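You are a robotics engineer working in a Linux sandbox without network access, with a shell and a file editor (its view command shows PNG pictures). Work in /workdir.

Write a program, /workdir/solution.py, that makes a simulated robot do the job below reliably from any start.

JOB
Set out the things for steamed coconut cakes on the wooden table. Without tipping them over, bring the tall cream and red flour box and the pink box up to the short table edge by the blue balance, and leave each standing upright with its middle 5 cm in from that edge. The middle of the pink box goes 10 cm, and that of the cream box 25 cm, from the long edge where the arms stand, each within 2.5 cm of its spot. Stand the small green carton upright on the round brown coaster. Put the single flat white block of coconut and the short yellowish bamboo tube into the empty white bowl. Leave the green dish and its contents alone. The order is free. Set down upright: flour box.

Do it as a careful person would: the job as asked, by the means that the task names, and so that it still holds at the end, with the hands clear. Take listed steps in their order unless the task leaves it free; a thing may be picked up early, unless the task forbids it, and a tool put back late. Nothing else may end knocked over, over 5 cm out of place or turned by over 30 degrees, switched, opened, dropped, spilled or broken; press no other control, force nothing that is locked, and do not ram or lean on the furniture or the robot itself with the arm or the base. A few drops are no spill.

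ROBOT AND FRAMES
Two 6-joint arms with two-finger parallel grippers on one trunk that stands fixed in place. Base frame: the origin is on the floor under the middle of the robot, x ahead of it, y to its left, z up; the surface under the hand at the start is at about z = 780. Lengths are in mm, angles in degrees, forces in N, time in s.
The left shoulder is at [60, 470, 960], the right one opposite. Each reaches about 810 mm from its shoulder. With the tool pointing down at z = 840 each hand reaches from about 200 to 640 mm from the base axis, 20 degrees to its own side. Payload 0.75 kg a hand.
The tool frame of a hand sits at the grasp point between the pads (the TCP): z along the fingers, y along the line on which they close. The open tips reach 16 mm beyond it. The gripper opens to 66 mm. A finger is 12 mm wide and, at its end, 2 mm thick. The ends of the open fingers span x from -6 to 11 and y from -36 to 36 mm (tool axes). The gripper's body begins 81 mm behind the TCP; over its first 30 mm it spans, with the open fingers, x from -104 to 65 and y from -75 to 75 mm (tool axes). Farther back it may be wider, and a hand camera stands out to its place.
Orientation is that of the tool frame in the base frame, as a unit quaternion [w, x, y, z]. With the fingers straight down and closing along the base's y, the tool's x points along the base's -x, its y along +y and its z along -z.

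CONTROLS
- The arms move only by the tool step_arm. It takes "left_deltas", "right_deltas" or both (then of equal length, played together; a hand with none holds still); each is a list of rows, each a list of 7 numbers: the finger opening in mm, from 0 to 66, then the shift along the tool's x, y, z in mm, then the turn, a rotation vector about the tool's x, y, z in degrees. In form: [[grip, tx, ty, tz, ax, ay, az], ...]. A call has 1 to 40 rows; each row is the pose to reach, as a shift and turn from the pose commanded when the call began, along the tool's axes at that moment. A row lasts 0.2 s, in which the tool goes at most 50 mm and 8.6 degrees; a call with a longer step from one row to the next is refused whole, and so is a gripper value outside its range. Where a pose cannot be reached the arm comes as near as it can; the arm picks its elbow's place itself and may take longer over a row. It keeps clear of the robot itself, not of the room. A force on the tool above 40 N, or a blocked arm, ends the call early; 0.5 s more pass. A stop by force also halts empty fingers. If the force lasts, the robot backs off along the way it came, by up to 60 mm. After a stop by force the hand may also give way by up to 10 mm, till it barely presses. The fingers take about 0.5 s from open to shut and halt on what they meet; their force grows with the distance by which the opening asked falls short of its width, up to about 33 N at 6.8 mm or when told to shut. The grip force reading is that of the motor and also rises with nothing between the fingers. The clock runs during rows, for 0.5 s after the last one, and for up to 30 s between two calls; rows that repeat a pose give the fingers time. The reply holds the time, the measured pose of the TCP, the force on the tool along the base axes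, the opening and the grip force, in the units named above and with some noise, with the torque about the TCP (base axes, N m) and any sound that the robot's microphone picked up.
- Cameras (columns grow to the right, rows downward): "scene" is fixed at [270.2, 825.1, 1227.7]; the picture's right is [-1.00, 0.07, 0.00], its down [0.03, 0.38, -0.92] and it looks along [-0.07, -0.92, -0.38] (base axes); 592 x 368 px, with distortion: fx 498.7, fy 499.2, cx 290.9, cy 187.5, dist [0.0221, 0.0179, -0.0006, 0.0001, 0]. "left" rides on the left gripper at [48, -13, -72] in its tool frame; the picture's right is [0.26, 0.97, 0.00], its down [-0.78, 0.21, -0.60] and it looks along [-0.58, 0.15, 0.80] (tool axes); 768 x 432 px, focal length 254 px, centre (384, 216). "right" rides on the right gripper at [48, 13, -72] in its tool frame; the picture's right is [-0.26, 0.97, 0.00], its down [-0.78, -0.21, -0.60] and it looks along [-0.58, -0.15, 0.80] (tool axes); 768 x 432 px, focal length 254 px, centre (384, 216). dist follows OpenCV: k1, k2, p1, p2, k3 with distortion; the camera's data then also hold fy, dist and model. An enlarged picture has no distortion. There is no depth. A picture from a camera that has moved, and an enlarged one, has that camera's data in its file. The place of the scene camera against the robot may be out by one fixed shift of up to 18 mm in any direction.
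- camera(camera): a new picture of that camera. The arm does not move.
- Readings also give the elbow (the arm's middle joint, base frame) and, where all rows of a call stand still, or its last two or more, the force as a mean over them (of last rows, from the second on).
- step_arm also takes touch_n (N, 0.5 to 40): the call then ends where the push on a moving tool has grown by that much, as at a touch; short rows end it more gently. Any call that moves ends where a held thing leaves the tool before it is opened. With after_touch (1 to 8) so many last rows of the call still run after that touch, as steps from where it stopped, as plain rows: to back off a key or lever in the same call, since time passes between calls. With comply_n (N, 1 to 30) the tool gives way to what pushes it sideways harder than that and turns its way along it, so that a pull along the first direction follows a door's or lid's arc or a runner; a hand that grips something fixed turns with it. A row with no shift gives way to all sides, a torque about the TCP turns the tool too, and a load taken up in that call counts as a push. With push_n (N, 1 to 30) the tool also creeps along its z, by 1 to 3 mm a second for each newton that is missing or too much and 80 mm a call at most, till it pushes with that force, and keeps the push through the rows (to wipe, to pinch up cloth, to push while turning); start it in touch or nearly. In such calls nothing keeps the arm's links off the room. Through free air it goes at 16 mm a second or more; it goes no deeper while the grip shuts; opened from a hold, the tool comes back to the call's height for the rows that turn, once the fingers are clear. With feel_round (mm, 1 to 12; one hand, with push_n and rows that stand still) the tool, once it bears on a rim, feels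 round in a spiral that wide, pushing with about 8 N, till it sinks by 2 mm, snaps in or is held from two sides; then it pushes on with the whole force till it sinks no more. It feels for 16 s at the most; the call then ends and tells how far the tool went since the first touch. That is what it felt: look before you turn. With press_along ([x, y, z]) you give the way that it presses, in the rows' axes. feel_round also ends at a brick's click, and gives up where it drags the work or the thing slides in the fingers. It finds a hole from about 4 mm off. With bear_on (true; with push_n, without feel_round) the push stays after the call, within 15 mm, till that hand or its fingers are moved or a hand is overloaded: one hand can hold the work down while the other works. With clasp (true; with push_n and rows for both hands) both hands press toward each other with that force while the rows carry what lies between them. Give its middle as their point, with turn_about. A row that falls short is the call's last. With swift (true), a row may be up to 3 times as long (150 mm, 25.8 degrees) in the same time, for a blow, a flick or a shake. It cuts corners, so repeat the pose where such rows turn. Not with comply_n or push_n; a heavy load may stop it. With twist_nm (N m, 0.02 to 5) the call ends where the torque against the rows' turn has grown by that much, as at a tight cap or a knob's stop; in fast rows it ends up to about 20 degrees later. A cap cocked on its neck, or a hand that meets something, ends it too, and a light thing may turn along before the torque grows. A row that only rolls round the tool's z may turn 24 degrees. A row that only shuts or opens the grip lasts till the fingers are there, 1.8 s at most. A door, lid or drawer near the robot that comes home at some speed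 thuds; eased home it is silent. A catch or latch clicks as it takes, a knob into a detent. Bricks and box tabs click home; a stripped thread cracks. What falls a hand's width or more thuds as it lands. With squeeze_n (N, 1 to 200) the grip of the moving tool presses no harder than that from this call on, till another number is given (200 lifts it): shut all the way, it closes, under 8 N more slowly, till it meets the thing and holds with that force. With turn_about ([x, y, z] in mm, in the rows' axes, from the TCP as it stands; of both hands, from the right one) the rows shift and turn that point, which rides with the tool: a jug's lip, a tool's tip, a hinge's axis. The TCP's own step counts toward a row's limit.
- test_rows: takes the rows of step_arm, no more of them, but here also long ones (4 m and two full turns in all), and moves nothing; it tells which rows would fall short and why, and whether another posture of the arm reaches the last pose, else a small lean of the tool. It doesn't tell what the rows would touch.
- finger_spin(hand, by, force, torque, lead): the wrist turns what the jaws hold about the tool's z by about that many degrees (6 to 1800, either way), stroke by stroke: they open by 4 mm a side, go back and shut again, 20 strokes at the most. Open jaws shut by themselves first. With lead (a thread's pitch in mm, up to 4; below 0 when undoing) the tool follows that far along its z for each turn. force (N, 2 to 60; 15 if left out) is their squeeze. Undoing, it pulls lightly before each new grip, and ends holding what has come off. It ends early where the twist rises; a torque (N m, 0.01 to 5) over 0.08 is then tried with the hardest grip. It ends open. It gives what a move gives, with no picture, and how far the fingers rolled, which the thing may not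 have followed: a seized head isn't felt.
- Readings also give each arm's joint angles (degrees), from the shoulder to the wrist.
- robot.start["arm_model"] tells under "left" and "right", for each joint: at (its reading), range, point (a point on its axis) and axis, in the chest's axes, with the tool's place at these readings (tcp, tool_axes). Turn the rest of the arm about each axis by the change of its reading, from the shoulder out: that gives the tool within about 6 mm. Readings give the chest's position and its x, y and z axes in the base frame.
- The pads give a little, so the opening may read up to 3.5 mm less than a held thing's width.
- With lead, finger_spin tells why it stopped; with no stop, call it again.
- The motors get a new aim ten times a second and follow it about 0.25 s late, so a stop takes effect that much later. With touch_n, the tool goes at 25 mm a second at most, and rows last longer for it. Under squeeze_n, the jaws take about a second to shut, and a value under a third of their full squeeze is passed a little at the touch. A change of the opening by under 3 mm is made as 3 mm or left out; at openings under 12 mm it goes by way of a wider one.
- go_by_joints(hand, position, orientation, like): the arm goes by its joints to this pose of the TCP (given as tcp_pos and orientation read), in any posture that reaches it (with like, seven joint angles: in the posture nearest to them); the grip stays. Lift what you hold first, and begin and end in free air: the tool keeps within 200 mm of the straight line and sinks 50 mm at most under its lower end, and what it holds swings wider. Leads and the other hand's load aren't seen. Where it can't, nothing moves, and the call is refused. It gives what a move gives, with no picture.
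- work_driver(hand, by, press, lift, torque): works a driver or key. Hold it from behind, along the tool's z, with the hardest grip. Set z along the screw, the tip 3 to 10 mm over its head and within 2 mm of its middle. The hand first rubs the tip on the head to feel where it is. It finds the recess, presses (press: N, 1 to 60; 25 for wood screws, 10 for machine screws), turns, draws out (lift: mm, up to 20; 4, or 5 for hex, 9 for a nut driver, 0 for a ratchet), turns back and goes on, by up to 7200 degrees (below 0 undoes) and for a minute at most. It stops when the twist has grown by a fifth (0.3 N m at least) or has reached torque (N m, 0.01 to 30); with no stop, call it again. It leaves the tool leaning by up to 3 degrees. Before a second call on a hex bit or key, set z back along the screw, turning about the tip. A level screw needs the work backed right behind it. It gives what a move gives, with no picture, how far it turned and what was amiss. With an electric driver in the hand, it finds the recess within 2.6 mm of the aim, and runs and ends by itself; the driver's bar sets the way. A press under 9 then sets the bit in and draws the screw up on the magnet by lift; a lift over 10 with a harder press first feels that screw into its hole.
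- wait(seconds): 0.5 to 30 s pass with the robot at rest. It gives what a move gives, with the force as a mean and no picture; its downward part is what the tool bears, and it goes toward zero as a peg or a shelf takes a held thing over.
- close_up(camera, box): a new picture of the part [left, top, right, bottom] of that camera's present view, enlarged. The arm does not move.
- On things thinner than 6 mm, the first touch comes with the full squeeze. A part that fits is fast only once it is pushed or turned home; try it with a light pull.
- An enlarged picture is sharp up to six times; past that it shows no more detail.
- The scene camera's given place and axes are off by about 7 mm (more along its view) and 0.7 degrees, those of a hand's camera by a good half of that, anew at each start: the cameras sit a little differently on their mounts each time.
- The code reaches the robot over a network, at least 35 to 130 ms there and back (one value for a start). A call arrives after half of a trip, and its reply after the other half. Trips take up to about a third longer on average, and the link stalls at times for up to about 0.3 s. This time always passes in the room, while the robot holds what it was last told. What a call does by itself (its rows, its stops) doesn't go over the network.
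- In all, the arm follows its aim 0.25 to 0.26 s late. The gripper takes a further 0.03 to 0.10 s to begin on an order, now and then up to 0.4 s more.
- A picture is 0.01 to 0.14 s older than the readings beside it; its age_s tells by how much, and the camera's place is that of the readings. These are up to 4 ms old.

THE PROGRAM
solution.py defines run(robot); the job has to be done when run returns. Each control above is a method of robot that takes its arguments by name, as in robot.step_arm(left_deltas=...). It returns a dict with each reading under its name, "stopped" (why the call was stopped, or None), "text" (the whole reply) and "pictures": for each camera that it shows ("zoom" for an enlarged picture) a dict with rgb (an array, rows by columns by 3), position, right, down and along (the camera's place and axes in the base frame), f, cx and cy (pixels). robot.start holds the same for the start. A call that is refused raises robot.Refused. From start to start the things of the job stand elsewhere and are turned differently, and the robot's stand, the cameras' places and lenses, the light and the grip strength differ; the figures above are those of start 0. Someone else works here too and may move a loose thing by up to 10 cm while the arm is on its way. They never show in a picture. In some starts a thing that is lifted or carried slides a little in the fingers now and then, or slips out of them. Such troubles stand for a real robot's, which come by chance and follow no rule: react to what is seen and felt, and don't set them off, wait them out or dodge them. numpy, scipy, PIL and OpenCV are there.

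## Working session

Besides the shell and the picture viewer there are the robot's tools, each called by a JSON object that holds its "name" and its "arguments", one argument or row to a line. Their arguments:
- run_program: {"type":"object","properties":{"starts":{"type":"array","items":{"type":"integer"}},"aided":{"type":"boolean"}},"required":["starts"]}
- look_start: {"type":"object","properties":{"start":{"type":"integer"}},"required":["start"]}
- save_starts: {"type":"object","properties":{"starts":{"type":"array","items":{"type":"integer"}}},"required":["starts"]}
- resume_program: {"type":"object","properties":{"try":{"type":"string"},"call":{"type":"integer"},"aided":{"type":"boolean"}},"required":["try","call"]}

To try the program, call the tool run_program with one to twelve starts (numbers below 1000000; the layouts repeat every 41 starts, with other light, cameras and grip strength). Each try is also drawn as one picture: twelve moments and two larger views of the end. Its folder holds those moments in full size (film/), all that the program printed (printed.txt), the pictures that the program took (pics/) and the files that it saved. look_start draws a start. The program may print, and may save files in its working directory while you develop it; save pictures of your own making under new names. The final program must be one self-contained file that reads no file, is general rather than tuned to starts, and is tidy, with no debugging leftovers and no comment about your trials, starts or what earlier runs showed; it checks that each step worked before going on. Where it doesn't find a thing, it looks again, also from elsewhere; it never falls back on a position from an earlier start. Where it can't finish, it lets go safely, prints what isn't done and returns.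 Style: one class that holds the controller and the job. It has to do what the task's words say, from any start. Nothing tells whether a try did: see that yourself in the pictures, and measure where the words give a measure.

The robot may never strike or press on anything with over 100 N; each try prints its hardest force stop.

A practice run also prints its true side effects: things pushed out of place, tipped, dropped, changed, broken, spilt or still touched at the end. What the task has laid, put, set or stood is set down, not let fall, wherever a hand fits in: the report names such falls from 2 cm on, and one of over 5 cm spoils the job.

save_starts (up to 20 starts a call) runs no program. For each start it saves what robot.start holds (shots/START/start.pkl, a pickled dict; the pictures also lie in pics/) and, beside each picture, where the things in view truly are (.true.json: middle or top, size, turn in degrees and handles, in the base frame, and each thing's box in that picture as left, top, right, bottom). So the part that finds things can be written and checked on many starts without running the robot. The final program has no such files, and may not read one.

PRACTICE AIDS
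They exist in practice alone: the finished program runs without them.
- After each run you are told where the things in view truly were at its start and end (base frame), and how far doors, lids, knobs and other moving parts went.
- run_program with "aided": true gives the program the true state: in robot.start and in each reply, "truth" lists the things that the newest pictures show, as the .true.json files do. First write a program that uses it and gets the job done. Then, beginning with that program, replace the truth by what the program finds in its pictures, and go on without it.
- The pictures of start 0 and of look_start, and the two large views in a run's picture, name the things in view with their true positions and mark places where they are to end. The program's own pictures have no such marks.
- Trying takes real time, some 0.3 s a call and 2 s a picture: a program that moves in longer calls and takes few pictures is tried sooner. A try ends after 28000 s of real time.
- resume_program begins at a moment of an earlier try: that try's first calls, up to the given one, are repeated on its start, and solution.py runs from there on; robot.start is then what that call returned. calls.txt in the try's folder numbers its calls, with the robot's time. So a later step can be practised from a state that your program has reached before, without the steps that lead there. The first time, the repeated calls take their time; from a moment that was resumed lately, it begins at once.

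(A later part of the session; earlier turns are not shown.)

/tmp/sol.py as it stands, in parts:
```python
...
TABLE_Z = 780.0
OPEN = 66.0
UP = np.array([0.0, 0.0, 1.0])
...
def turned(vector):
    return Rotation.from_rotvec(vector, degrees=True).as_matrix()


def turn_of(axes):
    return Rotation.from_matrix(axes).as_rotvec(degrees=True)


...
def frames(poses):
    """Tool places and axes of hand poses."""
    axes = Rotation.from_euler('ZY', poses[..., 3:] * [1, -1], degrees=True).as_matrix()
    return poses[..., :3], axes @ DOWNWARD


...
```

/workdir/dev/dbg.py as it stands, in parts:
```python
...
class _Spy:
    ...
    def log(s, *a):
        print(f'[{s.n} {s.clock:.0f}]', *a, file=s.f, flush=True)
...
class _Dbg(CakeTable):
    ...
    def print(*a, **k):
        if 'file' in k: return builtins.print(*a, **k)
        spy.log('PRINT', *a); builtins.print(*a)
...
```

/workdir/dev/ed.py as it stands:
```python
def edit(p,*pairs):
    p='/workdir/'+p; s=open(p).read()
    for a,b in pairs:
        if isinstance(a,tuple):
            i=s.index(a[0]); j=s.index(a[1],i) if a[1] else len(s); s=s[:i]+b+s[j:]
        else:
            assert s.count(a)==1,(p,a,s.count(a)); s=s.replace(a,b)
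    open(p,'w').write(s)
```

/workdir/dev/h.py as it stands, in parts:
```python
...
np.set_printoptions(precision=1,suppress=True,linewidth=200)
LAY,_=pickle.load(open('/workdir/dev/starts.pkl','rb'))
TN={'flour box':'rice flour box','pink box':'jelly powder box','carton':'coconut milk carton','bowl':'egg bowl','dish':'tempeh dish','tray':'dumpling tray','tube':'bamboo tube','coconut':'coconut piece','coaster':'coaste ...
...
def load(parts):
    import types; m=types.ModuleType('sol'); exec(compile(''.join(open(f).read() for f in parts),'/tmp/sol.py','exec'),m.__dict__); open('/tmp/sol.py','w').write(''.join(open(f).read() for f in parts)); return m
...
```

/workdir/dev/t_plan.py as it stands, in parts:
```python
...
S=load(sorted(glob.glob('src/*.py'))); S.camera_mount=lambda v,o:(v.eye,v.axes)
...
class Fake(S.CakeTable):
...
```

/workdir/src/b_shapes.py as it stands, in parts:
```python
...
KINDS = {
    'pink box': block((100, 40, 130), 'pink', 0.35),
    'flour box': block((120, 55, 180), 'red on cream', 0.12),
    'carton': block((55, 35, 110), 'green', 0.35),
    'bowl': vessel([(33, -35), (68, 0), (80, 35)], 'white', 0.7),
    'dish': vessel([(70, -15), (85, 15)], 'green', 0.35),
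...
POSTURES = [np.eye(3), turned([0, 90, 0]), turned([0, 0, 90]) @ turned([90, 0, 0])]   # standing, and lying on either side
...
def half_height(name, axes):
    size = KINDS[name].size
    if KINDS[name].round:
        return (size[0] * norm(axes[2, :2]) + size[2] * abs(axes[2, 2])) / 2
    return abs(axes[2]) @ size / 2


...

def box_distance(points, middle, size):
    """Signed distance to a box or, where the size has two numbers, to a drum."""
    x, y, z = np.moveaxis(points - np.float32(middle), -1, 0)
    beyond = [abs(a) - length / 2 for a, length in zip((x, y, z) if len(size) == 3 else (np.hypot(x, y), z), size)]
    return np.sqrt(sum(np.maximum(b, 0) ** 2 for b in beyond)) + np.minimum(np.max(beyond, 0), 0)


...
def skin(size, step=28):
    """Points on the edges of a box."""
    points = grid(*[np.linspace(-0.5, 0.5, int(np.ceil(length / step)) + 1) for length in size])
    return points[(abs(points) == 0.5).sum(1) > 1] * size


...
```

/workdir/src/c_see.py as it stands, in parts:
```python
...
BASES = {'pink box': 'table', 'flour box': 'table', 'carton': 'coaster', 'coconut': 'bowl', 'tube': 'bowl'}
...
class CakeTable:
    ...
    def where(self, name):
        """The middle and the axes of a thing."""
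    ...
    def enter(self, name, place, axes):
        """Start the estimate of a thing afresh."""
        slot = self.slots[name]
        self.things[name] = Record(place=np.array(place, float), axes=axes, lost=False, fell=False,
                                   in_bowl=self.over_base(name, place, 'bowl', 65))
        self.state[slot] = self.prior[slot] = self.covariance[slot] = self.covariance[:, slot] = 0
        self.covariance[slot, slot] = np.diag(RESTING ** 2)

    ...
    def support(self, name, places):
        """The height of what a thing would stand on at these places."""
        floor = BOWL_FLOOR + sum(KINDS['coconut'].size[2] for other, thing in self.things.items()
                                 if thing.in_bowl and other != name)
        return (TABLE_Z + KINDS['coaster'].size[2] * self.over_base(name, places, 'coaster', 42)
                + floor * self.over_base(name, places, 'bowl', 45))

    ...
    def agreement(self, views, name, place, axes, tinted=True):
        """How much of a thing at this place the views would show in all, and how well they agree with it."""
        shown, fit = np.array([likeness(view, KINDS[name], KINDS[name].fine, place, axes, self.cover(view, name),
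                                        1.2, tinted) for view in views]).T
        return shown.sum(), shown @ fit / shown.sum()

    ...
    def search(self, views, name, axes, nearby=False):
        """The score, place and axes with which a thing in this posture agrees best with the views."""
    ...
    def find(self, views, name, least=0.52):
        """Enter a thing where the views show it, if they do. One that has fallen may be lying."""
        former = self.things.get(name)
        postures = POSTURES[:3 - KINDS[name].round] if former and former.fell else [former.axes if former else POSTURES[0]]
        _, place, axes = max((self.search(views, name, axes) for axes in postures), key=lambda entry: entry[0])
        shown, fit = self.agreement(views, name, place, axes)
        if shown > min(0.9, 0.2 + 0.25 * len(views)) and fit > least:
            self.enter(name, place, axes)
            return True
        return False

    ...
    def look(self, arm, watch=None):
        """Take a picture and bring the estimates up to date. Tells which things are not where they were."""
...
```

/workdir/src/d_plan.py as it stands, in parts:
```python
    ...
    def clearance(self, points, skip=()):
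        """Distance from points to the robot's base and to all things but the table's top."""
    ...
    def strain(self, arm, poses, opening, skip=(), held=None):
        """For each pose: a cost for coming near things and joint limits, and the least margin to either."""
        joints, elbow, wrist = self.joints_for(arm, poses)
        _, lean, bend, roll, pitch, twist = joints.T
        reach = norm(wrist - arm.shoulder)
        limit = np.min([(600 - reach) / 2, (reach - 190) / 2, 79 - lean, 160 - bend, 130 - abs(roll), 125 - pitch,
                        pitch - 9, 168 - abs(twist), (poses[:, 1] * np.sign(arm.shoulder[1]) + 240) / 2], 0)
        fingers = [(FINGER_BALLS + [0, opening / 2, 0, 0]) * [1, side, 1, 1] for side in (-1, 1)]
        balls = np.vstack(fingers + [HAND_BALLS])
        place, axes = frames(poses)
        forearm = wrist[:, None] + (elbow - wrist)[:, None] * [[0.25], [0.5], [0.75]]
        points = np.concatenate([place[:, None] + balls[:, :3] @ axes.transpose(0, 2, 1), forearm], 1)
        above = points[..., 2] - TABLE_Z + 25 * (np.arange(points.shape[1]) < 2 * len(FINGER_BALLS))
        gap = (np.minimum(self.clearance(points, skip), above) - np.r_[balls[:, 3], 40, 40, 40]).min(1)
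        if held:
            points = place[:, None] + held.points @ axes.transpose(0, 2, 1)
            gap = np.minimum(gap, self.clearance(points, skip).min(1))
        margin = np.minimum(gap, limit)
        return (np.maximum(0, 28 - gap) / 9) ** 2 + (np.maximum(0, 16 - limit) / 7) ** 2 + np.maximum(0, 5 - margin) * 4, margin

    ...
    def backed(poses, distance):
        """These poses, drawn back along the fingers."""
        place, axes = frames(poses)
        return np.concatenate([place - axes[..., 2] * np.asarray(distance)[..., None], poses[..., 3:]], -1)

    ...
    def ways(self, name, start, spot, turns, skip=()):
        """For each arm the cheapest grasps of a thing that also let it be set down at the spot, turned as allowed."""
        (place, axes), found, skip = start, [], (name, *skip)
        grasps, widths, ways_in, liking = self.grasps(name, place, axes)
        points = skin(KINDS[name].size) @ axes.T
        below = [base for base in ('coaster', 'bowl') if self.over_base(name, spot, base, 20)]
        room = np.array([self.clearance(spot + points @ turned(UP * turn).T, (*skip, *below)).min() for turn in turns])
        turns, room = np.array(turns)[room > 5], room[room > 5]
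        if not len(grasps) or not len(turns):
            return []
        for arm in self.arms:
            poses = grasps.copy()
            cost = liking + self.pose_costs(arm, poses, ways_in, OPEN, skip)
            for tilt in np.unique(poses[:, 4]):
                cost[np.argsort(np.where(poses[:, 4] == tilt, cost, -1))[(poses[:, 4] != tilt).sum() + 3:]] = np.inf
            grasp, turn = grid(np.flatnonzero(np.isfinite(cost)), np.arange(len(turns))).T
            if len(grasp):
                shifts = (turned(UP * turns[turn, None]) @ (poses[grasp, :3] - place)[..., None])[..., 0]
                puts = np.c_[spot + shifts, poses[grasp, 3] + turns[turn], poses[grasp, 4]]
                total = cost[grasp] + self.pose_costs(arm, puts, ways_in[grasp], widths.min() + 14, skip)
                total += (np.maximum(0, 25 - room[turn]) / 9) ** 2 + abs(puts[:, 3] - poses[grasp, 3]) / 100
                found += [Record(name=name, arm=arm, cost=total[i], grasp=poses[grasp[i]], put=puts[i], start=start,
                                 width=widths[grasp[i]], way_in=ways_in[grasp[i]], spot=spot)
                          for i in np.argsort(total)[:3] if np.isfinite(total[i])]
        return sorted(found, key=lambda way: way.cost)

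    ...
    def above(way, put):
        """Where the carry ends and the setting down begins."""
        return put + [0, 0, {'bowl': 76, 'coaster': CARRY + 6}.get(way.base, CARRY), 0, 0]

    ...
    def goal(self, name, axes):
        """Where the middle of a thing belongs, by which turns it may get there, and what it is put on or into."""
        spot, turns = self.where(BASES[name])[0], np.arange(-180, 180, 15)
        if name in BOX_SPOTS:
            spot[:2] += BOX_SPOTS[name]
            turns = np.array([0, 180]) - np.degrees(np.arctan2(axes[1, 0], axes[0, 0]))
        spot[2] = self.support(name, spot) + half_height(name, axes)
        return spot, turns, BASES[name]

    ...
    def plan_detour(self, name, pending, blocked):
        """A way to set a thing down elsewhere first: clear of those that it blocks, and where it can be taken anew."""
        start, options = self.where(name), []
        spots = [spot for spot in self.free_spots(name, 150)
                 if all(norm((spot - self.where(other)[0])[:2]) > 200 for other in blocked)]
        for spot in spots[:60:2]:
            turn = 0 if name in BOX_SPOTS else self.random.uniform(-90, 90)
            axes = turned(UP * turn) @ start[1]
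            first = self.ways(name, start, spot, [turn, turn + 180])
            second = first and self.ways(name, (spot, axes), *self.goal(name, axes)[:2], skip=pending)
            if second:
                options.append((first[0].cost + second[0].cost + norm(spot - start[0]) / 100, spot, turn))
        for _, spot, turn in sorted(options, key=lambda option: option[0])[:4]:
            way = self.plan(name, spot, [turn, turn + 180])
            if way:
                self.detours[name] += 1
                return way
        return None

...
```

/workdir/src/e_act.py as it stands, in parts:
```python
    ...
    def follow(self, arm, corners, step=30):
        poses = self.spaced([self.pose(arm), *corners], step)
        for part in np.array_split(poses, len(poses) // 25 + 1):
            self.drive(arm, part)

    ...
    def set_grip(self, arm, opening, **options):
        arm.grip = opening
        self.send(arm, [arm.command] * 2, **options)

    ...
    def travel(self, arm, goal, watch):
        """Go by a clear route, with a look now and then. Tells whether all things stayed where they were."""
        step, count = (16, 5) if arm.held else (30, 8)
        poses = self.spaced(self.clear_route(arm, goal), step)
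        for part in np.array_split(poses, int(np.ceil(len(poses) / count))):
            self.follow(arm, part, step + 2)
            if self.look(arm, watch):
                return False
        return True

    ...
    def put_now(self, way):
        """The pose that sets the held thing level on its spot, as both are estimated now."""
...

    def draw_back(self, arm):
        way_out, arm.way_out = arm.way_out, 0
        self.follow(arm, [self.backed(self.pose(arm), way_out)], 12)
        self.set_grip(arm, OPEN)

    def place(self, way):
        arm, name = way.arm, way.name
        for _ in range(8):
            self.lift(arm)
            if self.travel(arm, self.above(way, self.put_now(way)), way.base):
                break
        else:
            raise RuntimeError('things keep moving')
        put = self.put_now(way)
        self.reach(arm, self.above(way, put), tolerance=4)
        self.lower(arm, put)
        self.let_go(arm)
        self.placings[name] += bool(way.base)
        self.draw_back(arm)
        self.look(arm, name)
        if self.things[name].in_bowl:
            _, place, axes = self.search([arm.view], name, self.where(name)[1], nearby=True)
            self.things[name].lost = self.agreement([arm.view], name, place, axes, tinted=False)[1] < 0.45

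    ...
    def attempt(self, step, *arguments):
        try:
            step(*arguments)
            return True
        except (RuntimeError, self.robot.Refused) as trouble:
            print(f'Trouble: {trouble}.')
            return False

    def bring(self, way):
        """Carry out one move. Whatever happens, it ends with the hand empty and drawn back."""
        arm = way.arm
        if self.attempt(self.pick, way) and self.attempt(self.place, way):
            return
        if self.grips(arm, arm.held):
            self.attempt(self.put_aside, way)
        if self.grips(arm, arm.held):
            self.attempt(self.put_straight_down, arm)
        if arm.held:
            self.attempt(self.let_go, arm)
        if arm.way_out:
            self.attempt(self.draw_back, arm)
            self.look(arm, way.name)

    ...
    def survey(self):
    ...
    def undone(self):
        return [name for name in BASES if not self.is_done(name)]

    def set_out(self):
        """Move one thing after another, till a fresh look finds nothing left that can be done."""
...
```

{"name": "run_program", "arguments": {
  "starts": [18,23,24,25,26,27,28,29,30,31,32,35],
  "aided": true
}}

```text
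start 18: the program ran to its end; ended at 256 s after 217 calls; force stops 0; side effects: none; picture: runs/015_start18/film.png
truly, at the start (base frame, mm): jelly powder box middle [389.0, -276.0, 845.0], turned 0.0 degrees; wooden table top [625.0, 400.0, 780.0], turned 0.0 degrees; rice flour box middle [489.0, -115.0, 870.0], turned 0.0 degrees; coconut milk carton middle [603.0, 66.0, 835.0], turned -69.0 degrees; coaster middle [276.0, -57.0, 783.0], turned 81.0 degrees; coconut piece middle [272.0, 248.0, 788.0], turned -60.0 degrees; egg bowl middle [427.0, 200.0, 816.0], turned -166.0 degrees; bamboo tube middle [239.0, 159.0, 815.0], turned 32.0 degrees; dumpling middle [425.0, 420.0, 799.0], turned 0.0 degrees; tempeh slice middle [645.0, 234.0, 791.0], turned 0.0 degrees; dumpling middle [358.0, 446.0, 801.0], turned -13.0 degrees; tempeh slice middle [645.0, 270.0, 791.0], turned 0.0 degrees; tempeh dish middle [645.0, 270.0, 795.0], turned 0.0 degrees; balance weight plate middle [510.0, -500.0, 861.0], turned to 0.0 degrees (shut 0.0, open 12.0); tempeh slice middle [645.0, 306.0, 791.0], turned 0.0 degrees
truly, at the end (base frame, mm): jelly powder box middle [299.0, -301.0, 845.0], turned -1.0 degrees; wooden table top [625.0, 400.0, 780.0], turned 0.0 degrees; rice flour box middle [449.0, -299.0, 870.0], turned 0.0 degrees; coconut milk carton middle [274.0, -58.0, 841.0], turned -38.0 degrees; coaster middle [276.0, -57.0, 783.0], turned 80.0 degrees; coconut piece middle [428.0, 200.0, 803.0], turned -60.0 degrees; egg bowl middle [427.0, 200.0, 816.0], turned -166.0 degrees; bamboo tube middle [431.0, 198.0, 846.0], turned 19.0 degrees; dumpling middle [358.0, 446.0, 801.0], turned -13.0 degrees; dumpling middle [425.0, 420.0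, 799.0], turned 0.0 degrees; dumpling middle [359.0, 514.0, 801.0], turned 85.0 degrees; dumpling tray middle [405.0, 480.0, 796.0], turned 0.0 degrees; balance weight plate middle [510.0, -500.0, 861.0], turned to 0.0 degrees (shut 0.0, open 12.0); dumpling middle [422.0, 530.0, 799.0], turned -28.0 degrees; dumpling middle [463.0, 480.0, 801.0], turned -22.0 degrees
truly, parts that move: balance weight plate turns from 0 (shut) to 12 (open) degrees: 0 at the start, 0 to 0 on the way, 0 at the end; balance beam turns from 0 (shut) to 7 (open) degrees: -0 at the start, -0 to -0 on the way, -0 at the end; balance goods pan turns from 0 (shut) to 12 (open) degrees: 0 at the start, 0 to 0 on the way, 0 at the end; tea urn tap turns from 0 (shut) to 55 (open) degrees: -0 at the start, -0 to -0 on the way, -0 at the end
All is set out.

start 23: the program ran to its end; ended at 234 s after 195 calls; force stops 0; side effects: none; picture: runs/015_start23/film.png
truly, at the start (base frame, mm): jelly powder box middle [288.0, -213.0, 845.0], turned 0.0 degrees; wooden table top [675.0, 350.0, 780.0], turned 0.0 degrees; rice flour box middle [509.0, -216.0, 870.0], turned 0.0 degrees; coconut milk carton middle [571.0, -28.0, 835.0], turned -88.0 degrees; coaster middle [363.0, -99.0, 783.0], turned 31.0 degrees; coconut piece middle [456.0, 320.0, 788.0], turned 134.0 degrees; egg bowl middle [490.0, 153.0, 816.0], turned 0.0 degrees; bamboo tube middle [342.0, 54.0, 815.0], turned -178.0 degrees
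truly, at the end (base frame, mm): jelly powder box middle [347.0, -348.0, 845.0], turned 0.0 degrees; wooden table top [675.0, 350.0, 780.0], turned 0.0 degrees; rice flour box middle [495.0, -350.0, 870.0], turned 0.0 degrees; coconut milk carton middle [362.0, -99.0, 841.0], turned -73.0 degrees; coaster middle [363.0, -99.0, 783.0], turned 31.0 degrees; coconut piece middle [494.0, 151.0, 803.0], turned 135.0 degrees; egg bowl middle [490.0, 153.0, 816.0], turned 0.0 degrees; bamboo tube middle [490.0, 152.0, 846.0], turned -169.0 degrees; dumpling middle [373.0, 449.0, 801.0], turned -13.0 degrees; dumpling middle [440.0, 423.0, 799.0], turned 0.0 degrees; dumpling tray middle [420.0, 483.0, 796.0], turned 0.0 degrees
truly, parts that move: balance weight plate turns from 0 (shut) to 12 (open) degrees: 0 at the start, 0 to 0 on the way, 0 at the end; balance beam turns from 0 (shut) to 7 (open) degrees: -0 at the start, -0 to -0 on the way, -0 at the end; balance goods pan turns from 0 (shut) to 12 (open) degrees: 0 at the start, 0 to 0 on the way, 0 at the end
All is set out.

start 24: the program ran to its end; ended at 238 s after 203 calls; force stops 0; side effects: none; picture: runs/015_start24/film.png
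truly, at the start (base frame, mm): jelly powder box middle [296.0, -246.0, 845.0], turned 0.0 degrees; rice flour box middle [491.0, -256.0, 870.0], turned 0.0 degrees; coconut milk carton middle [555.0, -77.0, 835.0], turned 8.0 degrees; coaster middle [394.0, -145.0, 783.0], turned 55.0 degrees; coconut piece middle [235.0, 178.0, 788.0], turned -112.0 degrees; egg bowl middle [440.0, 65.0, 816.0], turned 0.0 degrees; bamboo tube middle [237.0, -48.0, 815.0], turned -124.0 degrees; balance weight plate middle [510.0, -500.0, 861.0], turned to 0.0 degrees (shut 0.0, open 12.0); dumpling middle [390.0, 335.0, 799.0], turned 0.0 degrees; dumpling middle [323.0, 361.0, 801.0], turned -13.0 degrees; tempeh slice middle [610.0, 149.0, 791.0], turned 0.0 degrees; tempeh slice middle [610.0, 185.0, 791.0], turned 0.0 degrees; tempeh dish middle [610.0, 185.0, 795.0], turned 0.0 degrees
truly, at the end (base frame, mm): jelly powder box middle [299.0, -299.0, 845.0], turned 0.0 degrees; rice flour box middle [451.0, -300.0, 870.0], turned 0.0 degrees; coconut milk carton middle [393.0, -146.0, 841.0], turned 8.0 degrees; coaster middle [394.0, -145.0, 783.0], turned 55.0 degrees; coconut piece middle [440.0, 66.0, 803.0], turned -82.0 degrees; egg bowl middle [439.0, 65.0, 816.0], turned 0.0 degrees; bamboo tube middle [439.0, 62.0, 846.0], turned -120.0 degrees; dumpling tray middle [370.0, 395.0, 796.0], turned 0.0 degrees; balance weight plate middle [510.0, -500.0, 861.0], turned to 0.0 degrees (shut 0.0, open 12.0)
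truly, parts that move: balance weight plate turns from 0 (shut) to 12 (open) degrees: 0 at the start, 0 to 0 on the way, 0 at the end; balance beam turns from 0 (shut) to 7 (open) degrees: -0 at the start, -0 to -0 on the way, -0 at the end; balance goods pan turns from 0 (shut) to 12 (open) degrees: 0 at the start, 0 to 0 on the way, 0 at the end
All is set out.

start 25: the program ran to its end; ended at 252 s after 204 calls; force stops 0; side effects: none; picture: runs/015_start25/film.png
truly, at the start (base frame, mm): jelly powder box middle [449.0, -136.0, 845.0], turned 0.0 degrees; rice flour box middle [575.0, -267.0, 870.0], turned 0.0 degrees; coconut milk carton middle [634.0, 135.0, 835.0], turned -87.0 degrees; coaster middle [525.0, 37.0, 783.0], turned -87.0 degrees; coconut piece middle [522.0, 335.0, 788.0], turned -82.0 degrees; egg bowl middle [511.0, 200.0, 816.0], turned 0.0 degrees; bamboo tube middle [315.0, 169.0, 815.0], turned 60.0 degrees; balance weight plate middle [510.0, -450.0, 861.0], turned to 0.0 degrees (shut 0.0, open 12.0); dumpling middle [461.0, 470.0, 799.0], turned 0.0 degrees
truly, at the end (base frame, mm): jelly powder box middle [300.0, -250.0, 845.0], turned 0.0 degrees; wooden table top [625.0, 450.0, 780.0], turned 0.0 degrees; rice flour box middle [450.0, -249.0, 870.0], turned 0.0 degrees; coconut milk carton middle [526.0, 36.0, 841.0], turned -100.0 degrees; coaster middle [525.0, 37.0, 783.0], turned -87.0 degrees; coconut piece middle [510.0, 201.0, 803.0], turned -67.0 degrees; egg bowl middle [511.0, 200.0, 816.0], turned 0.0 degrees; bamboo tube middle [511.0, 199.0, 846.0], turned 62.0 degrees; balance weight plate middle [510.0, -450.0, 861.0], turned to 0.0 degrees (shut 0.0, open 12.0); dumpling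 middle [394.0, 496.0, 801.0], turned -13.0 degrees; dumpling middle [461.0, 470.0, 799.0], turned 0.0 degrees; dumpling tray middle [441.0, 530.0, 796.0], turned 0.0 degrees
truly, parts that move: balance weight plate turns from 0 (shut) to 12 (open) degrees: 0 at the start, 0 to 0 on the way, 0 at the end; balance beam turns from 0 (shut) to 7 (open) degrees: -0 at the start, -0 to -0 on the way, -0 at the end; balance goods pan turns from 0 (shut) to 12 (open) degrees: 0 at the start, 0 to 0 on the way, 0 at the end; top cutlery tower drawer slides from 0 (shut) to 304 (open) mm: 0 at the start, 0 to 0 on the way, 0 at the end
All is set out.

start 26: the program ran to its end; ended at 229 s after 189 calls; force stops 0; side effects: none; picture: runs/015_start26/film.png
truly, at the start (base frame, mm): jelly powder box middle [275.0, -429.0, 845.0], turned 0.0 degrees; wooden table top [625.0, 300.0, 780.0], turned 0.0 degrees; rice flour box middle [425.0, -416.0, 870.0], turned 0.0 degrees; coconut milk carton middle [429.0, -278.0, 835.0], turned -167.0 degrees; coaster middle [248.0, -215.0, 783.0], turned 143.0 degrees; coconut piece middle [434.0, -3.0, 788.0], turned -35.0 degrees; egg bowl middle [464.0, -141.0, 816.0], turned 0.0 degrees; bamboo tube middle [353.0, -19.0, 815.0], turned 5.0 degrees; dumpling middle [390.0, 185.0, 799.0], turned 0.0 degrees; dumpling middle [323.0, 211.0, 801.0], turned -13.0 degrees; balance weight plate middle [510.0, -600.0, 861.0], turned to 0.0 degrees (shut 0.0, open 12.0); dumpling tray middle [370.0, 245.0, 796.0], turned 0.0 degrees; dumpling middle [324.0, 279.0, 801.0], turned 85.0 degrees; dumpling middle [387.0, 295.0, 799.0], turned -28.0 degrees; tempeh slice middle [610.0, -1.0, 791.0], turned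 0.0 degrees; tempeh slice middle [610.0, 35.0, 791.0], turned 0.0 degrees
truly, at the end (base frame, mm): jelly powder box middle [301.0, -397.0, 845.0], turned 0.0 degrees; wooden table top [625.0, 300.0, 780.0], turned 0.0 degrees; rice flour box middle [446.0, -401.0, 870.0], turned 0.0 degrees; coconut milk carton middle [249.0, -214.0, 841.0], turned -152.0 degrees; coaster middle [248.0, -215.0, 783.0], turned 143.0 degrees; coconut piece middle [466.0, -140.0, 803.0], turned -35.0 degrees; egg bowl middle [464.0, -141.0, 816.0], turned 0.0 degrees; bamboo tube middle [464.0, -140.0, 846.0], turned -12.0 degrees; dumpling middle [324.0, 279.0, 801.0], turned 85.0 degrees; dumpling middle [387.0, 295.0, 799.0], turned -28.0 degrees; dumpling middle [323.0, 211.0, 801.0], turned -13.0 degrees; dumpling tray middle [370.0, 245.0, 796.0], turned 0.0 degrees; dumpling middle [390.0, 185.0, 799.0], turned 0.0 degrees; dumpling middle [428.0, 245.0, 801.0], turned -22.0 degrees
truly, parts that move: balance weight plate turns from 0 (shut) to 12 (open) degrees: 0 at the start, 0 to 0 on the way, 0 at the end; balance beam turns from 0 (shut) to 7 (open) degrees: -0 at the start, -0 to -0 on the way, -0 at the end; balance goods pan turns from 0 (shut) to 12 (open) degrees: 0 at the start, 0 to 0 on the way, 0 at the end
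All is set out.

start 27: the program ran to its end; ended at 250 s after 212 calls; force stops 0; side effects: none; picture: runs/015_start27/film.png
truly, at the start (base frame, mm): jelly powder box middle [281.0, -143.0, 845.0], turned 0.0 degrees; rice flour box middle [528.0, -58.0, 870.0], turned 0.0 degrees; coconut milk carton middle [520.0, 38.0, 835.0], turned 168.0 degrees; coaster middle [346.0, 16.0, 783.0], turned -19.0 degrees; coconut piece middle [236.0, 274.0, 788.0], turned -20.0 degrees; egg bowl middle [440.0, 190.0, 816.0], turned 0.0 degrees; bamboo tube middle [310.0, 262.0, 815.0], turned -105.0 degrees; tempeh slice middle [610.0, 274.0, 791.0], turned 0.0 degrees; dumpling middle [390.0, 460.0, 799.0], turned 0.0 degrees; tempeh slice middle [610.0, 310.0, 791.0], turned 0.0 degrees; tempeh dish middle [610.0, 310.0, 795.0], turned 0.0 degrees; dumpling middle [323.0, 486.0, 801.0], turned -13.0 degrees; tempeh slice middle [610.0, 346.0, 791.0], turned 0.0 degrees; balance weight plate middle [510.0, -500.0, 861.0], turned to 0.0 degrees (shut 0.0, open 12.0)
truly, at the end (base frame, mm): jelly powder box middle [300.0, -299.0, 845.0], turned 0.0 degrees; wooden table top [625.0, 400.0, 780.0], turned 0.0 degrees; rice flour box middle [448.0, -299.0, 870.0], turned 0.0 degrees; coconut milk carton middle [345.0, 15.0, 841.0], turned 152.0 degrees; coaster middle [346.0, 16.0, 783.0], turned -19.0 degrees; coconut piece middle [439.0, 190.0, 803.0], turned -20.0 degrees; egg bowl middle [440.0, 190.0, 816.0], turned 0.0 degrees; bamboo tube middle [440.0, 188.0, 846.0], turned -105.0 degrees; dumpling tray middle [370.0, 520.0, 796.0], turned 0.0 degrees; balance weight plate middle [510.0, -500.0, 861.0], turned to 0.0 degrees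 (shut 0.0, open 12.0)
truly, parts that move: balance weight plate turns from 0 (shut) to 12 (open) degrees: 0 at the start, 0 to 0 on the way, 0 at the end; balance beam turns from 0 (shut) to 7 (open) degrees: -0 at the start, -0 to -0 on the way, -0 at the end; balance goods pan turns from 0 (shut) to 12 (open) degrees: 0 at the start, 0 to 0 on the way, 0 at the end
All is set out.

start 28: the program ran to its end; ended at 243 s after 203 calls; force stops 0; side effects: none; picture: runs/015_start28/film.png
truly, at the start (base frame, mm): jelly powder box middle [379.0, -260.0, 845.0], turned 0.0 degrees; rice flour box middle [525.0, -284.0, 870.0], turned 0.0 degrees; coconut milk carton middle [542.0, 32.0, 835.0], turned -170.0 degrees; coaster middle [253.0, -40.0, 783.0], turned 65.0 degrees; coconut piece middle [401.0, 302.0, 788.0], turned 100.0 degrees; egg bowl middle [384.0, 173.0, 816.0], turned 92.0 degrees; bamboo tube middle [242.0, 96.0, 815.0], turned 21.0 degrees; tempeh slice middle [610.0, 244.0, 791.0], turned 0.0 degrees; tempeh slice middle [610.0, 280.0, 791.0], turned 0.0 degrees; tempeh dish middle [610.0, 280.0, 795.0], turned 0.0 degrees; dumpling middle [390.0, 430.0, 799.0], turned 0.0 degrees; tempeh slice middle [610.0, 316.0, 791.0], turned 0.0 degrees; dumpling middle [323.0, 456.0, 801.0], turned -13.0 degrees
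truly, at the end (base frame, mm): jelly powder box middle [300.0, -348.0, 845.0], turned 0.0 degrees; wooden table top [625.0, 350.0, 780.0], turned 0.0 degrees; rice flour box middle [451.0, -350.0, 870.0], turned 0.0 degrees; coconut milk carton middle [253.0, -38.0, 841.0], turned 146.0 degrees; coaster middle [253.0, -40.0, 783.0], turned 65.0 degrees; coconut piece middle [378.0, 171.0, 803.0], turned 100.0 degrees; egg bowl middle [384.0, 173.0, 816.0], turned 92.0 degrees; bamboo tube middle [384.0, 173.0, 846.0], turned 16.0 degrees; dumpling tray middle [370.0, 490.0, 796.0], turned 0.0 degrees; balance weight plate middle [510.0, -550.0, 861.0], turned to 0.0 degrees (shut 0.0, open 12.0)
truly, parts that move: balance weight plate turns from 0 (shut) to 12 (open) degrees: 0 at the start, 0 to 0 on the way, 0 at the end; balance beam turns from 0 (shut) to 7 (open) degrees: -0 at the start, -0 to -0 on the way, -0 at the end; balance goods pan turns from 0 (shut) to 12 (open) degrees: 0 at the start, 0 to 0 on the way, 0 at the end
All is set out.

start 29: the program ran to its end; ended at 245 s after 204 calls; force stops 0; side effects: none; picture: runs/015_start29/film.png
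truly, at the start (base frame, mm): jelly powder box middle [287.0, -53.0, 845.0], turned 0.0 degrees; rice flour box middle [494.0, -225.0, 870.0], turned 0.0 degrees; coconut milk carton middle [628.0, 88.0, 835.0], turned -3.0 degrees; coaster middle [423.0, -98.0, 783.0], turned 161.0 degrees; coconut piece middle [312.0, 331.0, 788.0], turned -21.0 degrees; egg bowl middle [395.0, 139.0, 816.0], turned 171.0 degrees; bamboo tube middle [231.0, 107.0, 815.0], turned -60.0 degrees; balance weight plate middle [510.0, -450.0, 861.0], turned to 0.0 degrees (shut 0.0, open 12.0); dumpling middle [450.0, 470.0, 799.0], turned 0.0 degrees; dumpling middle [383.0, 496.0, 801.0], turned -13.0 degrees
truly, at the end (base frame, mm): jelly powder box middle [299.0, -249.0, 845.0], turned 0.0 degrees; wooden table top [625.0, 450.0, 780.0], turned 0.0 degrees; rice flour box middle [449.0, -249.0, 870.0], turned 0.0 degrees; coconut milk carton middle [422.0, -98.0, 841.0], turned -32.0 degrees; coaster middle [423.0, -98.0, 783.0], turned 161.0 degrees; coconut piece middle [400.0, 146.0, 803.0], turned -21.0 degrees; egg bowl middle [395.0, 139.0, 816.0], turned 171.0 degrees; bamboo tube middle [394.0, 139.0, 846.0], turned -60.0 degrees; balance weight plate middle [510.0, -450.0, 861.0], turned to 0.0 degrees (shut 0.0, open 12.0); dumpling middle [450.0, 470.0, 799.0], turned 0.0 degrees; dumpling tray middle [430.0, 530.0, 796.0], turned 0.0 degrees
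truly, parts that move: balance weight plate turns from 0 (shut) to 12 (open) degrees: 0 at the start, 0 to 0 on the way, 0 at the end; balance beam turns from 0 (shut) to 7 (open) degrees: -0 at the start, -0 to -0 on the way, -0 at the end; balance goods pan turns from 0 (shut) to 12 (open) degrees: 0 at the start, 0 to 0 on the way, 0 at the end
All is set out.

start 30: the program ran to its end; ended at 273 s after 224 calls; force stops 0; side effects: none; picture: runs/015_start30/film.png
truly, at the start (base frame, mm): jelly powder box middle [278.0, -225.0, 845.0], turned 0.0 degrees; rice flour box middle [547.0, -239.0, 870.0], turned 0.0 degrees; coconut milk carton middle [557.0, -155.0, 835.0], turned 130.0 degrees; coaster middle [251.0, -82.0, 783.0], turned 94.0 degrees; coconut piece middle [285.0, 213.0, 788.0], turned 164.0 degrees; egg bowl middle [422.0, 48.0, 816.0], turned -2.0 degrees; bamboo tube middle [299.0, 47.0, 815.0], turned 16.0 degrees; dumpling middle [390.0, 300.0, 799.0], turned 0.0 degrees; dumpling middle [323.0, 326.0, 801.0], turned -13.0 degrees; tempeh slice middle [610.0, 114.0, 791.0], turned 0.0 degrees; tempeh slice middle [610.0, 150.0, 791.0], turned 0.0 degrees; tempeh dish middle [610.0, 150.0, 795.0], turned 0.0 degrees; dumpling tray middle [370.0, 360.0, 796.0], turned 0.0 degrees; dumpling middle [428.0, 360.0, 801.0], turned -22.0 degrees; tempeh slice middle [610.0, 186.0, 791.0], turned 0.0 degrees; dumpling middle [324.0, 394.0, 801.0], turned 85.0 degrees
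truly, at the end (base frame, mm): jelly powder box middle [299.0, -348.0, 845.0], turned 0.0 degrees; wooden table top [625.0, 350.0, 780.0], turned 0.0 degrees; rice flour box middle [448.0, -351.0, 870.0], turned 0.0 degrees; coconut milk carton middle [252.0, -82.0, 841.0], turned 130.0 degrees; coaster middle [251.0, -82.0, 783.0], turned 94.0 degrees; coconut piece middle [425.0, 46.0, 803.0], turned 168.0 degrees; egg bowl middle [422.0, 48.0, 816.0], turned -1.0 degrees; bamboo tube middle [421.0, 48.0, 846.0], turned 20.0 degrees; dumpling middle [323.0, 326.0, 801.0], turned -13.0 degrees; dumpling middle [390.0, 300.0, 799.0], turned 0.0 degrees; dumpling tray middle [370.0, 360.0, 796.0], turned 0.0 degrees; dumpling middle [428.0, 360.0, 801.0], turned -22.0 degrees; balance weight plate middle [510.0, -550.0, 861.0], turned to 0.0 degrees (shut 0.0, open 12.0)
truly, parts that move: balance weight plate turns from 0 (shut) to 12 (open) degrees: 0 at the start, 0 to 0 on the way, 0 at the end; balance beam turns from 0 (shut) to 7 (open) degrees: -0 at the start, -0 to -0 on the way, -0 at the end; balance goods pan turns from 0 (shut) to 12 (open) degrees: 0 at the start, 0 to 0 on the way, 0 at the end
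Trouble: the coconut has slipped out.
All is set out.

start 31: the program ran to its end; ended at 245 s after 199 calls; force stops 0; side effects: none; picture: runs/015_start31/film.png
truly, at the start (base frame, mm): jelly powder box middle [365.0, -274.0, 845.0], turned 0.0 degrees; wooden table top [675.0, 300.0, 780.0], turned 0.0 degrees; rice flour box middle [526.0, -326.0, 870.0], turned 0.0 degrees; coconut milk carton middle [624.0, -51.0, 835.0], turned 57.0 degrees; coaster middle [420.0, -72.0, 783.0], turned -12.0 degrees; coconut piece middle [435.0, 200.0, 788.0], turned 179.0 degrees; egg bowl middle [490.0, 90.0, 816.0], turned 0.0 degrees; bamboo tube middle [313.0, -43.0, 815.0], turned 34.0 degrees
truly, at the end (base frame, mm): jelly powder box middle [348.0, -398.0, 845.0], turned 0.0 degrees; wooden table top [675.0, 300.0, 780.0], turned 0.0 degrees; rice flour box middle [497.0, -398.0, 870.0], turned 0.0 degrees; coconut milk carton middle [421.0, -71.0, 841.0], turned 72.0 degrees; coaster middle [420.0, -72.0, 783.0], turned -12.0 degrees; coconut piece middle [489.0, 89.0, 803.0], turned -166.0 degrees; egg bowl middle [490.0, 90.0, 816.0], turned 0.0 degrees; bamboo tube middle [490.0, 87.0, 846.0], turned 60.0 degrees; dumpling middle [373.0, 386.0, 801.0], turned -13.0 degrees; dumpling middle [374.0, 454.0, 801.0], turned 85.0 degrees; dumpling middle [440.0, 360.0, 799.0], turned 0.0 degrees; dumpling tray middle [420.0, 420.0, 796.0], turned 0.0 degrees; dumpling middle [437.0, 470.0, 799.0], turned -28.0 degrees; dumpling middle [478.0, 420.0, 801.0], turned -22.0 degrees
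truly, parts that move: balance weight plate turns from 0 (shut) to 12 (open) degrees: 0 at the start, 0 to 0 on the way, 0 at the end; balance beam turns from 0 (shut) to 7 (open) degrees: -0 at the start, -0 to -0 on the way, -0 at the end; balance goods pan turns from 0 (shut) to 12 (open) degrees: 0 at the start, 0 to 0 on the way, 0 at the end
All is set out.

start 32: the program ran to its end; ended at 257 s after 201 calls; force stops 0; side effects: none; picture: runs/015_start32/film.png
truly, at the start (base frame, mm): jelly powder box middle [338.0, -275.0, 845.0], turned 0.0 degrees; rice flour box middle [485.0, -354.0, 870.0], turned 0.0 degrees; coconut milk carton middle [579.0, -83.0, 835.0], turned -107.0 degrees; coaster middle [463.0, -150.0, 783.0], turned -2.0 degrees; coconut piece middle [522.0, 254.0, 788.0], turned 122.0 degrees; egg bowl middle [433.0, 24.0, 816.0], turned 93.0 degrees; bamboo tube middle [287.0, -6.0, 815.0], turned 167.0 degrees; balance weight plate middle [510.0, -550.0, 861.0], turned to 0.0 degrees (shut 0.0, open 12.0); balance beam middle [620.0, -550.0, 832.0], turned to -0.0 degrees (shut 0.0, open 7.0)
truly, at the end (base frame, mm): jelly powder box middle [299.0, -349.0, 845.0], turned 0.0 degrees; rice flour box middle [448.0, -350.0, 870.0], turned -1.0 degrees; coconut milk carton middle [461.0, -151.0, 841.0], turned -78.0 degrees; coaster middle [463.0, -150.0, 783.0], turned -2.0 degrees; coconut piece middle [434.0, 20.0, 803.0], turned 121.0 degrees; egg bowl middle [433.0, 24.0, 816.0], turned 93.0 degrees; bamboo tube middle [432.0, 24.0, 846.0], turned 167.0 degrees; dumpling middle [401.0, 396.0, 801.0], turned -13.0 degrees; dumpling middle [468.0, 370.0, 799.0], turned 0.0 degrees; dumpling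 tray middle [448.0, 430.0, 796.0], turned 0.0 degrees; balance weight plate middle [510.0, -550.0, 861.0], turned to 0.0 degrees (shut 0.0, open 12.0)
truly, parts that move: balance weight plate turns from 0 (shut) to 12 (open) degrees: 0 at the start, 0 to 0 on the way, 0 at the end; balance beam turns from 0 (shut) to 7 (open) degrees: -0 at the start, -0 to -0 on the way, -0 at the end; balance goods pan turns from 0 (shut) to 12 (open) degrees: 0 at the start, 0 to 0 on the way, 0 at the end
All is set out.

start 35: the program ran to its end; ended at 243 s after 192 calls; force stops 0; side effects: none; picture: runs/015_start35/film.png
truly, at the start (base frame, mm): jelly powder box middle [264.0, -225.0, 845.0], turned 0.0 degrees; rice flour box middle [506.0, -339.0, 870.0], turned 0.0 degrees; coconut milk carton middle [526.0, -196.0, 835.0], turned 102.0 degrees; coaster middle [382.0, -156.0, 783.0], turned -174.0 degrees; coconut piece middle [405.0, 170.0, 788.0], turned -61.0 degrees; egg bowl middle [440.0, 4.0, 816.0], turned 0.0 degrees; bamboo tube middle [254.0, 48.0, 815.0], turned -58.0 degrees; dumpling middle [390.0, 274.0, 799.0], turned 0.0 degrees; dumpling middle [323.0, 300.0, 801.0], turned -13.0 degrees; tempeh slice middle [610.0, 88.0, 791.0], turned 0.0 degrees; balance weight plate middle [510.0, -600.0, 861.0], turned to 0.0 degrees (shut 0.0, open 12.0); tempeh slice middle [610.0, 124.0, 791.0], turned 0.0 degrees; tempeh dish middle [610.0, 124.0, 795.0], turned 0.0 degrees; dumpling tray middle [370.0, 334.0, 796.0], turned 0.0 degrees; dumpling middle [428.0, 334.0, 801.0], turned -22.0 degrees; tempeh slice middle [610.0, 160.0, 791.0], turned 0.0 degrees
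truly, at the end (base frame, mm): jelly powder box middle [301.0, -398.0, 845.0], turned 0.0 degrees; rice flour box middle [451.0, -398.0, 870.0], turned 1.0 degrees; coconut milk carton middle [382.0, -155.0, 841.0], turned 102.0 degrees; coaster middle [382.0, -156.0, 783.0], turned -174.0 degrees; coconut piece middle [440.0, 1.0, 803.0], turned -61.0 degrees; egg bowl middle [440.0, 4.0, 816.0], turned 0.0 degrees; bamboo tube middle [440.0, 4.0, 846.0], turned -59.0 degrees; dumpling tray middle [370.0, 334.0, 796.0], turned 0.0 degrees; dumpling middle [390.0, 274.0, 799.0], turned 0.0 degrees
truly, parts that move: balance weight plate turns from 0 (shut) to 12 (open) degrees: 0 at the start, 0 to 0 on the way, 0 at the end; balance beam turns from 0 (shut) to 7 (open) degrees: -0 at the start, -0 to -0 on the way, -0 at the end; balance goods pan turns from 0 (shut) to 12 (open) degrees: 0 at the start, 0 to 0 on the way, 0 at the end
All is set out.
```

```bash
cd /workdir && cat > dev/ev.sh <<'E'
for d in "$@"; do echo "${d#runs/}: $(grep -h -E 'HOLD|MOVED|LOOKFOR|STOP|PRINT T|PRINT N|CRASH|TEXT|PICK.* None |-> False' $d/log.txt | sed -E 's/^\[([0-9]+) [0-9]+\].*(HOLD [a-z ]+\[[^]]*\]|MOVED.*|LOOKFOR.*|STOP.{40}|PRINT.*|CRASH|TEXT.*|PICK [a-z]+|-> False).*/\1 \2/; s/ +/ /g' | tr '\n' ';' | cut -c1-600) $(grep -h inbowl $d/log.txt | sed -E 's/.*, ([0-9.]+)\]/\1/' | tr '\n' ' ')"; done
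E
sh dev/ev.sh runs/015_*; grep -B5 -A3 "slipped" runs/015_start30/log.txt | cut -c1-200
```

```text
015_start18: 42 HOLD pink box [-1. -0. 3.];71 HOLD flour box [ 7.9 -0.1 20.5];71 MOVED ['flour box'];134 MOVED ['coaster'];134 LOOKFOR coaster; 0.89 0.97 
015_start23:  0.89 0.97 
015_start24: 39 HOLD pink box [-0.1 0. 23. ];39 MOVED ['pink box']; 0.89 0.95 
015_start25:  0.9 0.96 
015_start26: 65 HOLD flour box [-0.9 -0. 27. ];65 MOVED ['flour box'];165 HOLD tube [-4.7 -0. 1. ]; 0.85 0.95 
015_start27: 74 HOLD flour box [3.4 0. 3.8];114 HOLD carton [0.4 0. 3.1]; 0.86 0.97 
015_start28: 105 HOLD carton [-4.6 0. -6.6];111 HOLD carton [4.3 0. 4.2]; 0.88 0.92 
015_start29:  0.88 0.97 
015_start30: 143 STOP stopped in row 1 (left hand): the held ;143 PRINT Trouble: the coconut has slipped out.;147 LOOKFOR coconut; 0.9 0.97 
015_start31: 177 HOLD tube [-3.4 0. 9.9];177 MOVED ['tube'];180 HOLD tube [-0.2 -0. 2.6]; 0.89 0.95 
015_start32: 70 HOLD flour box [-1. 0. -1.1]; 0.91 0.92 
015_start35:  0.91 0.96 
[132 160]   look l [251.9 275.6 988.9  -7.7   3.2] res [-0.2 -0.1 -0.2  0.1  0.  -0. ] | coconut err[-0.2 -0.6 -0. ]/-0  | coco1.0:0.83 
[135 163]   look l [272.8 212.2 861.  -16.4   9.8] res [ 0.2  0.1  0.   0.1  0.1 -0.1] | coconut err[-0.4 -0.6 -0.1]/-1  | coco1.0:0.83 
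[138 165]   look l [277.6 212.3 823.9 -16.6   9.9] res [-0.1 -0.   0.1  0.2  0.1 -0.1] | coconut err[-0.3 -0.6 -0.1]/-1  | coco1.0:0.79 
[141 170]   grip 0 -> 39.6 9.3 [284.  212.8 798.5 -16.9   9.8]
[143 174] STOP stopped in row 1 (left hand): the held thing left the tool; the commanded pose is now the measured one
[143 174] PRINT Trouble: the coconut has slipped out.
[145 177]   grip 66.0 -> 66.0 0.1 [278.3 215.9 887.  -16.9   9.7]
[147 178]   look l [278.3 215.2 887.2 -16.8  10. ] res [-0.2 -0.3 -0.  -0.  -0.   0. ] | coconut err[ 4.4 -1.5  0. ]/-4  | coco1.0:0.69 
[147 178] LOOKFOR coconut
```

```bash
cd /workdir && cat > /tmp/e6.py <<'E'
import sys; sys.path.insert(0,'/workdir/dev')
from ed import edit
edit('src/b_shapes.py',
("def box_distance(",'''def righting(name, axes):
    """The quarter turn that stands a toppled box or carton up again; no turn for anything else."""
    toppled = name in ('pink box', 'flour box', 'carton') and axes[2, 2] < 0.5
    return turned(90 * toppled * np.cross(axes[:, 2], UP))


def box_distance('''))
edit('src/c_see.py',
(("        former = self.things.get(name)\n","        shown, fit = self.agreement(views, name, place, axes)"),
'''        former = self.things.get(name)
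        fell = former and former.fell
        postures = POSTURES[:3 - KINDS[name].round] if fell else [former.axes if former else np.eye(3)]
        _, place, axes = max((self.search(views, name, axes) for axes in postures), key=lambda entry: entry[0])
        if fell and abs(axes[2, 2]) < 0.5 and axes[:, 2] @ (place - former.place) < 0:
            axes = turned(180 * UP) @ axes      # its top points away from where it stood
'''))
edit('src/d_plan.py',
("""            gap = np.minimum(gap, self.clearance(points, skip).min(1))
""","""            gap = np.minimum(gap, np.minimum(self.clearance(points, skip), 4 * (points[..., 2] - TABLE_Z + 4)).min(1))
"""),
("""        points = skin(KINDS[name].size) @ axes.T
        below =""","""        stood = righting(name, axes)
        points = skin(KINDS[name].size) @ (stood @ axes).T
        spot = np.r_[spot[:2], self.support(name, spot) + half_height(name, stood @ axes)]
        below ="""),
("""                shifts = (turned(UP * turns[turn, None]) @ (poses[grasp, :3] - place)[..., None])[..., 0]
                puts = np.c_[spot + shifts, poses[grasp, 3] + turns[turn], poses[grasp, 4]]
""","""                shifts = (turned(UP * turns[turn, None]) @ stood @ (poses[grasp, :3] - place)[..., None])[..., 0]
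                tilts = poses[grasp, 4] - frames(poses[grasp])[1][..., 1] @ turn_of(stood)
                puts = np.c_[spot + shifts, poses[grasp, 3] + turns[turn], tilts]
"""),
("""        spot, turns = self.where(BASES[name])[0], np.arange(-180, 180, 15)
""","""        spot, turns, axes = self.where(BASES[name])[0], np.arange(-180, 180, 15), righting(name, axes) @ axes
"""),
("axes = turned(UP * turn) @ start[1]\n","axes = turned(UP * turn) @ righting(name, start[1]) @ start[1]\n"))
edit('src/e_act.py',
("(16, 5) if arm.held else (30, 8)","(16, 5) if arm.held else (30, 6)"),
("""            if self.travel(arm, self.above(way, self.put_now(way)), way.base):
""","""            if not self.look(arm) and self.travel(arm, self.above(way, self.put_now(way)), way.base):
"""),
(("    def draw_back(self, arm):","    def place(self, way):"),
'''    def draw_back(self, arm, name):
        """Leave a thing along the fingers, or straight up where that is much the freer way."""
        pose, distances = self.pose(arm), np.linspace(0, arm.way_out, 5)[1:]
        paths = np.array([self.backed(np.tile(pose, (4, 1)), distances), pose + np.outer(distances, [0, 0, 1, 0, 0])])
        costs = self.strain(arm, paths.reshape(-1, 5), arm.opening, (name,))[0].reshape(2, -1).max(1)
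        arm.way_out = 0
        self.follow(arm, [paths[np.argmin(costs + [0, 5]), -1]], 12)
        self.set_grip(arm, OPEN)

'''),
("        self.draw_back(arm)\n","        self.draw_back(arm, name)\n"),
("self.attempt(self.draw_back, arm)","self.attempt(self.draw_back, arm, way.name)"),
("raise RuntimeError('things keep moving')","raise RuntimeError('things keep moving')"),
("        for _ in range(8):\n            self.lift","        for _ in range(10):\n            self.lift"))
E
python3 /tmp/e6.py; sh mk.sh; cat > /tmp/t_lie.py <<'E'
import sys; sys.path.insert(0,'dev')
from t_plan import *
def two(st):
    r=np.random.default_rng(st)
    c=Fake(S.Record(start=pickle.load(open(f'shots/{st}/start.pkl','rb')))); c.st=st; c.log=''; c.t=c.looks=0; c.survey()
    for n in S.BOX_SPOTS: c.enter(n,c.goal(n,np.eye(3))[0],np.eye(3))
    for n in ('carton','tube'):
        for _ in range(200):
            ax=S.turned(S.UP*r.uniform(0,360))@S.POSTURES[r.integers(1,3-S.KINDS[n].round)]; p=c.where(S.BASES[n])[0]*.5+c.where(n)[0]*.5+r.normal(0,50,3); p[2]=780+S.half_height(n,ax)
            if c.clearance(p+S.skin(S.KINDS[n].size,10)@ax.T,(n,)).min()>15: break
        c.enter(n,p,ax)
    c.set_out(); print(st,c.log,c.undone(),flush=True)
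from multiprocessing import Pool
Pool(2).map(two,range(14),1)
E
python3 /tmp/t_lie.py 2>&1 | cut -c1-200
```

```text
0  | cart r t30 c11 h61 | coco l t-5 c11 ['tube']
1  | coco r t5 c11 | tube r t20 c9 | cart r t25 c64 wide h117 m3 []
2  | coco r t15 c11 | tube r t5 c6 | flou* r t55 c21 h99 | cart r t30 c12 h55 | flou r t55 c20 h135 []
4  | coco r t5 c10 | tube r t30 c24 m6 ['carton']
3  | coco l t5 c11 | tube l t5 c6 | pink* r t15 c3 | pink r t15 c3 h42 | pink* r t15 c3 | pink r t15 c3 h41 | pink* r t15 c3 | pink r t15 c3 h42 | flou* r t25 c6 | flou r t25 c6 h45 | cart* r t-5 c48 
6  | cart r t35 c18 wide h89 | coco l t5 c11 | tube l t10 c6 []
5  | coco l t-20 c21 | tube r t5 c6 | flou* r t15 c13 h100 | cart r t-20 c12 h43 | flou r t15 c13 h161 []
7  | cart r t35 c13 wide h74 | coco l t0 c10 | tube l t-5 c7 []
9  | cart r t-15 c13 h44 | coco r t15 c15 | tube* l t55 c47 | tube r t5 c5 []
10  | cart r t-15 c7 h66 | coco l t0 c11 | tube l t30 c19 []
11  | coco l t15 c11 | tube r t30 c20 m6 | cart r t-10 c24 wide h69 []
12  | coco l t15 c16 | tube r t30 c32 m6 | cart r t25 c40 wide h72 m3 []
13  | coco l t10 c10 | tube r t25 c9 ['carton']
multiprocessing.pool.RemoteTraceback: 
"""
Traceback (most recent call last):
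  File "/tmp/sol.py", line 1250, in attempt
    step(*arguments)
    ~~~~^^^^^^^^^^^^
  File "/workdir/dev/t_plan.py", line 26, in place
    super().place(way); m=min(self.strain(way.arm,np.array([way.put]),way.width+14,(way.name,))[1])
    ~~~~~~~~~~~~~^^^^^
  File "/tmp/sol.py", line 1219, in place
    if not self.look(arm) and self.travel(arm, self.above(way, self.put_now(way)), way.base):
                                                               ~~~~~~~~~~~~^^^^^
  File "/tmp/sol.py", line 1176, in put_now
    raise RuntimeError(f'the {way.name} cannot be set down as planned')
RuntimeError: the tube cannot be set down as planned

During handling of the above exception, another exception occurred:

Traceback (most recent call last):
  File "/tmp/t_lie.py", line 12, in two
    c.set_out(); print(st,c.log,c.undone(),flush=True)
    ~~~~~~~~~^^
  File "/tmp/sol.py", line 1325, in set_out
    self.bring(way)
    ~~~~~~~~~~^^^^^
  File "/tmp/sol.py", line 1259, in bring
    if self.attempt(self.pick, way) and self.attempt(self.place, way):
                                        ~~~~~~~~~~~~^^^^^^^^^^^^^^^^^
  File "/tmp/sol.py", line 1252, in attempt
    except (RuntimeError, self.robot.Refused) as trouble:
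                          ^^^^^^^^^^^^^^^^^^
AttributeError: 'types.SimpleNamespace' object has no attribute 'Refused'
"""

The above exception was the direct cause of the following exception:

Traceback (most recent call last):
  File "/tmp/t_lie.py", line 14, in <module>
    Pool(2).map(two,range(14),1)
    ~~~~~~~~~~~^^^^^^^^^^^^^^^^^
AttributeError: 'types.SimpleNamespace' object has no attribute 'Refused'
```

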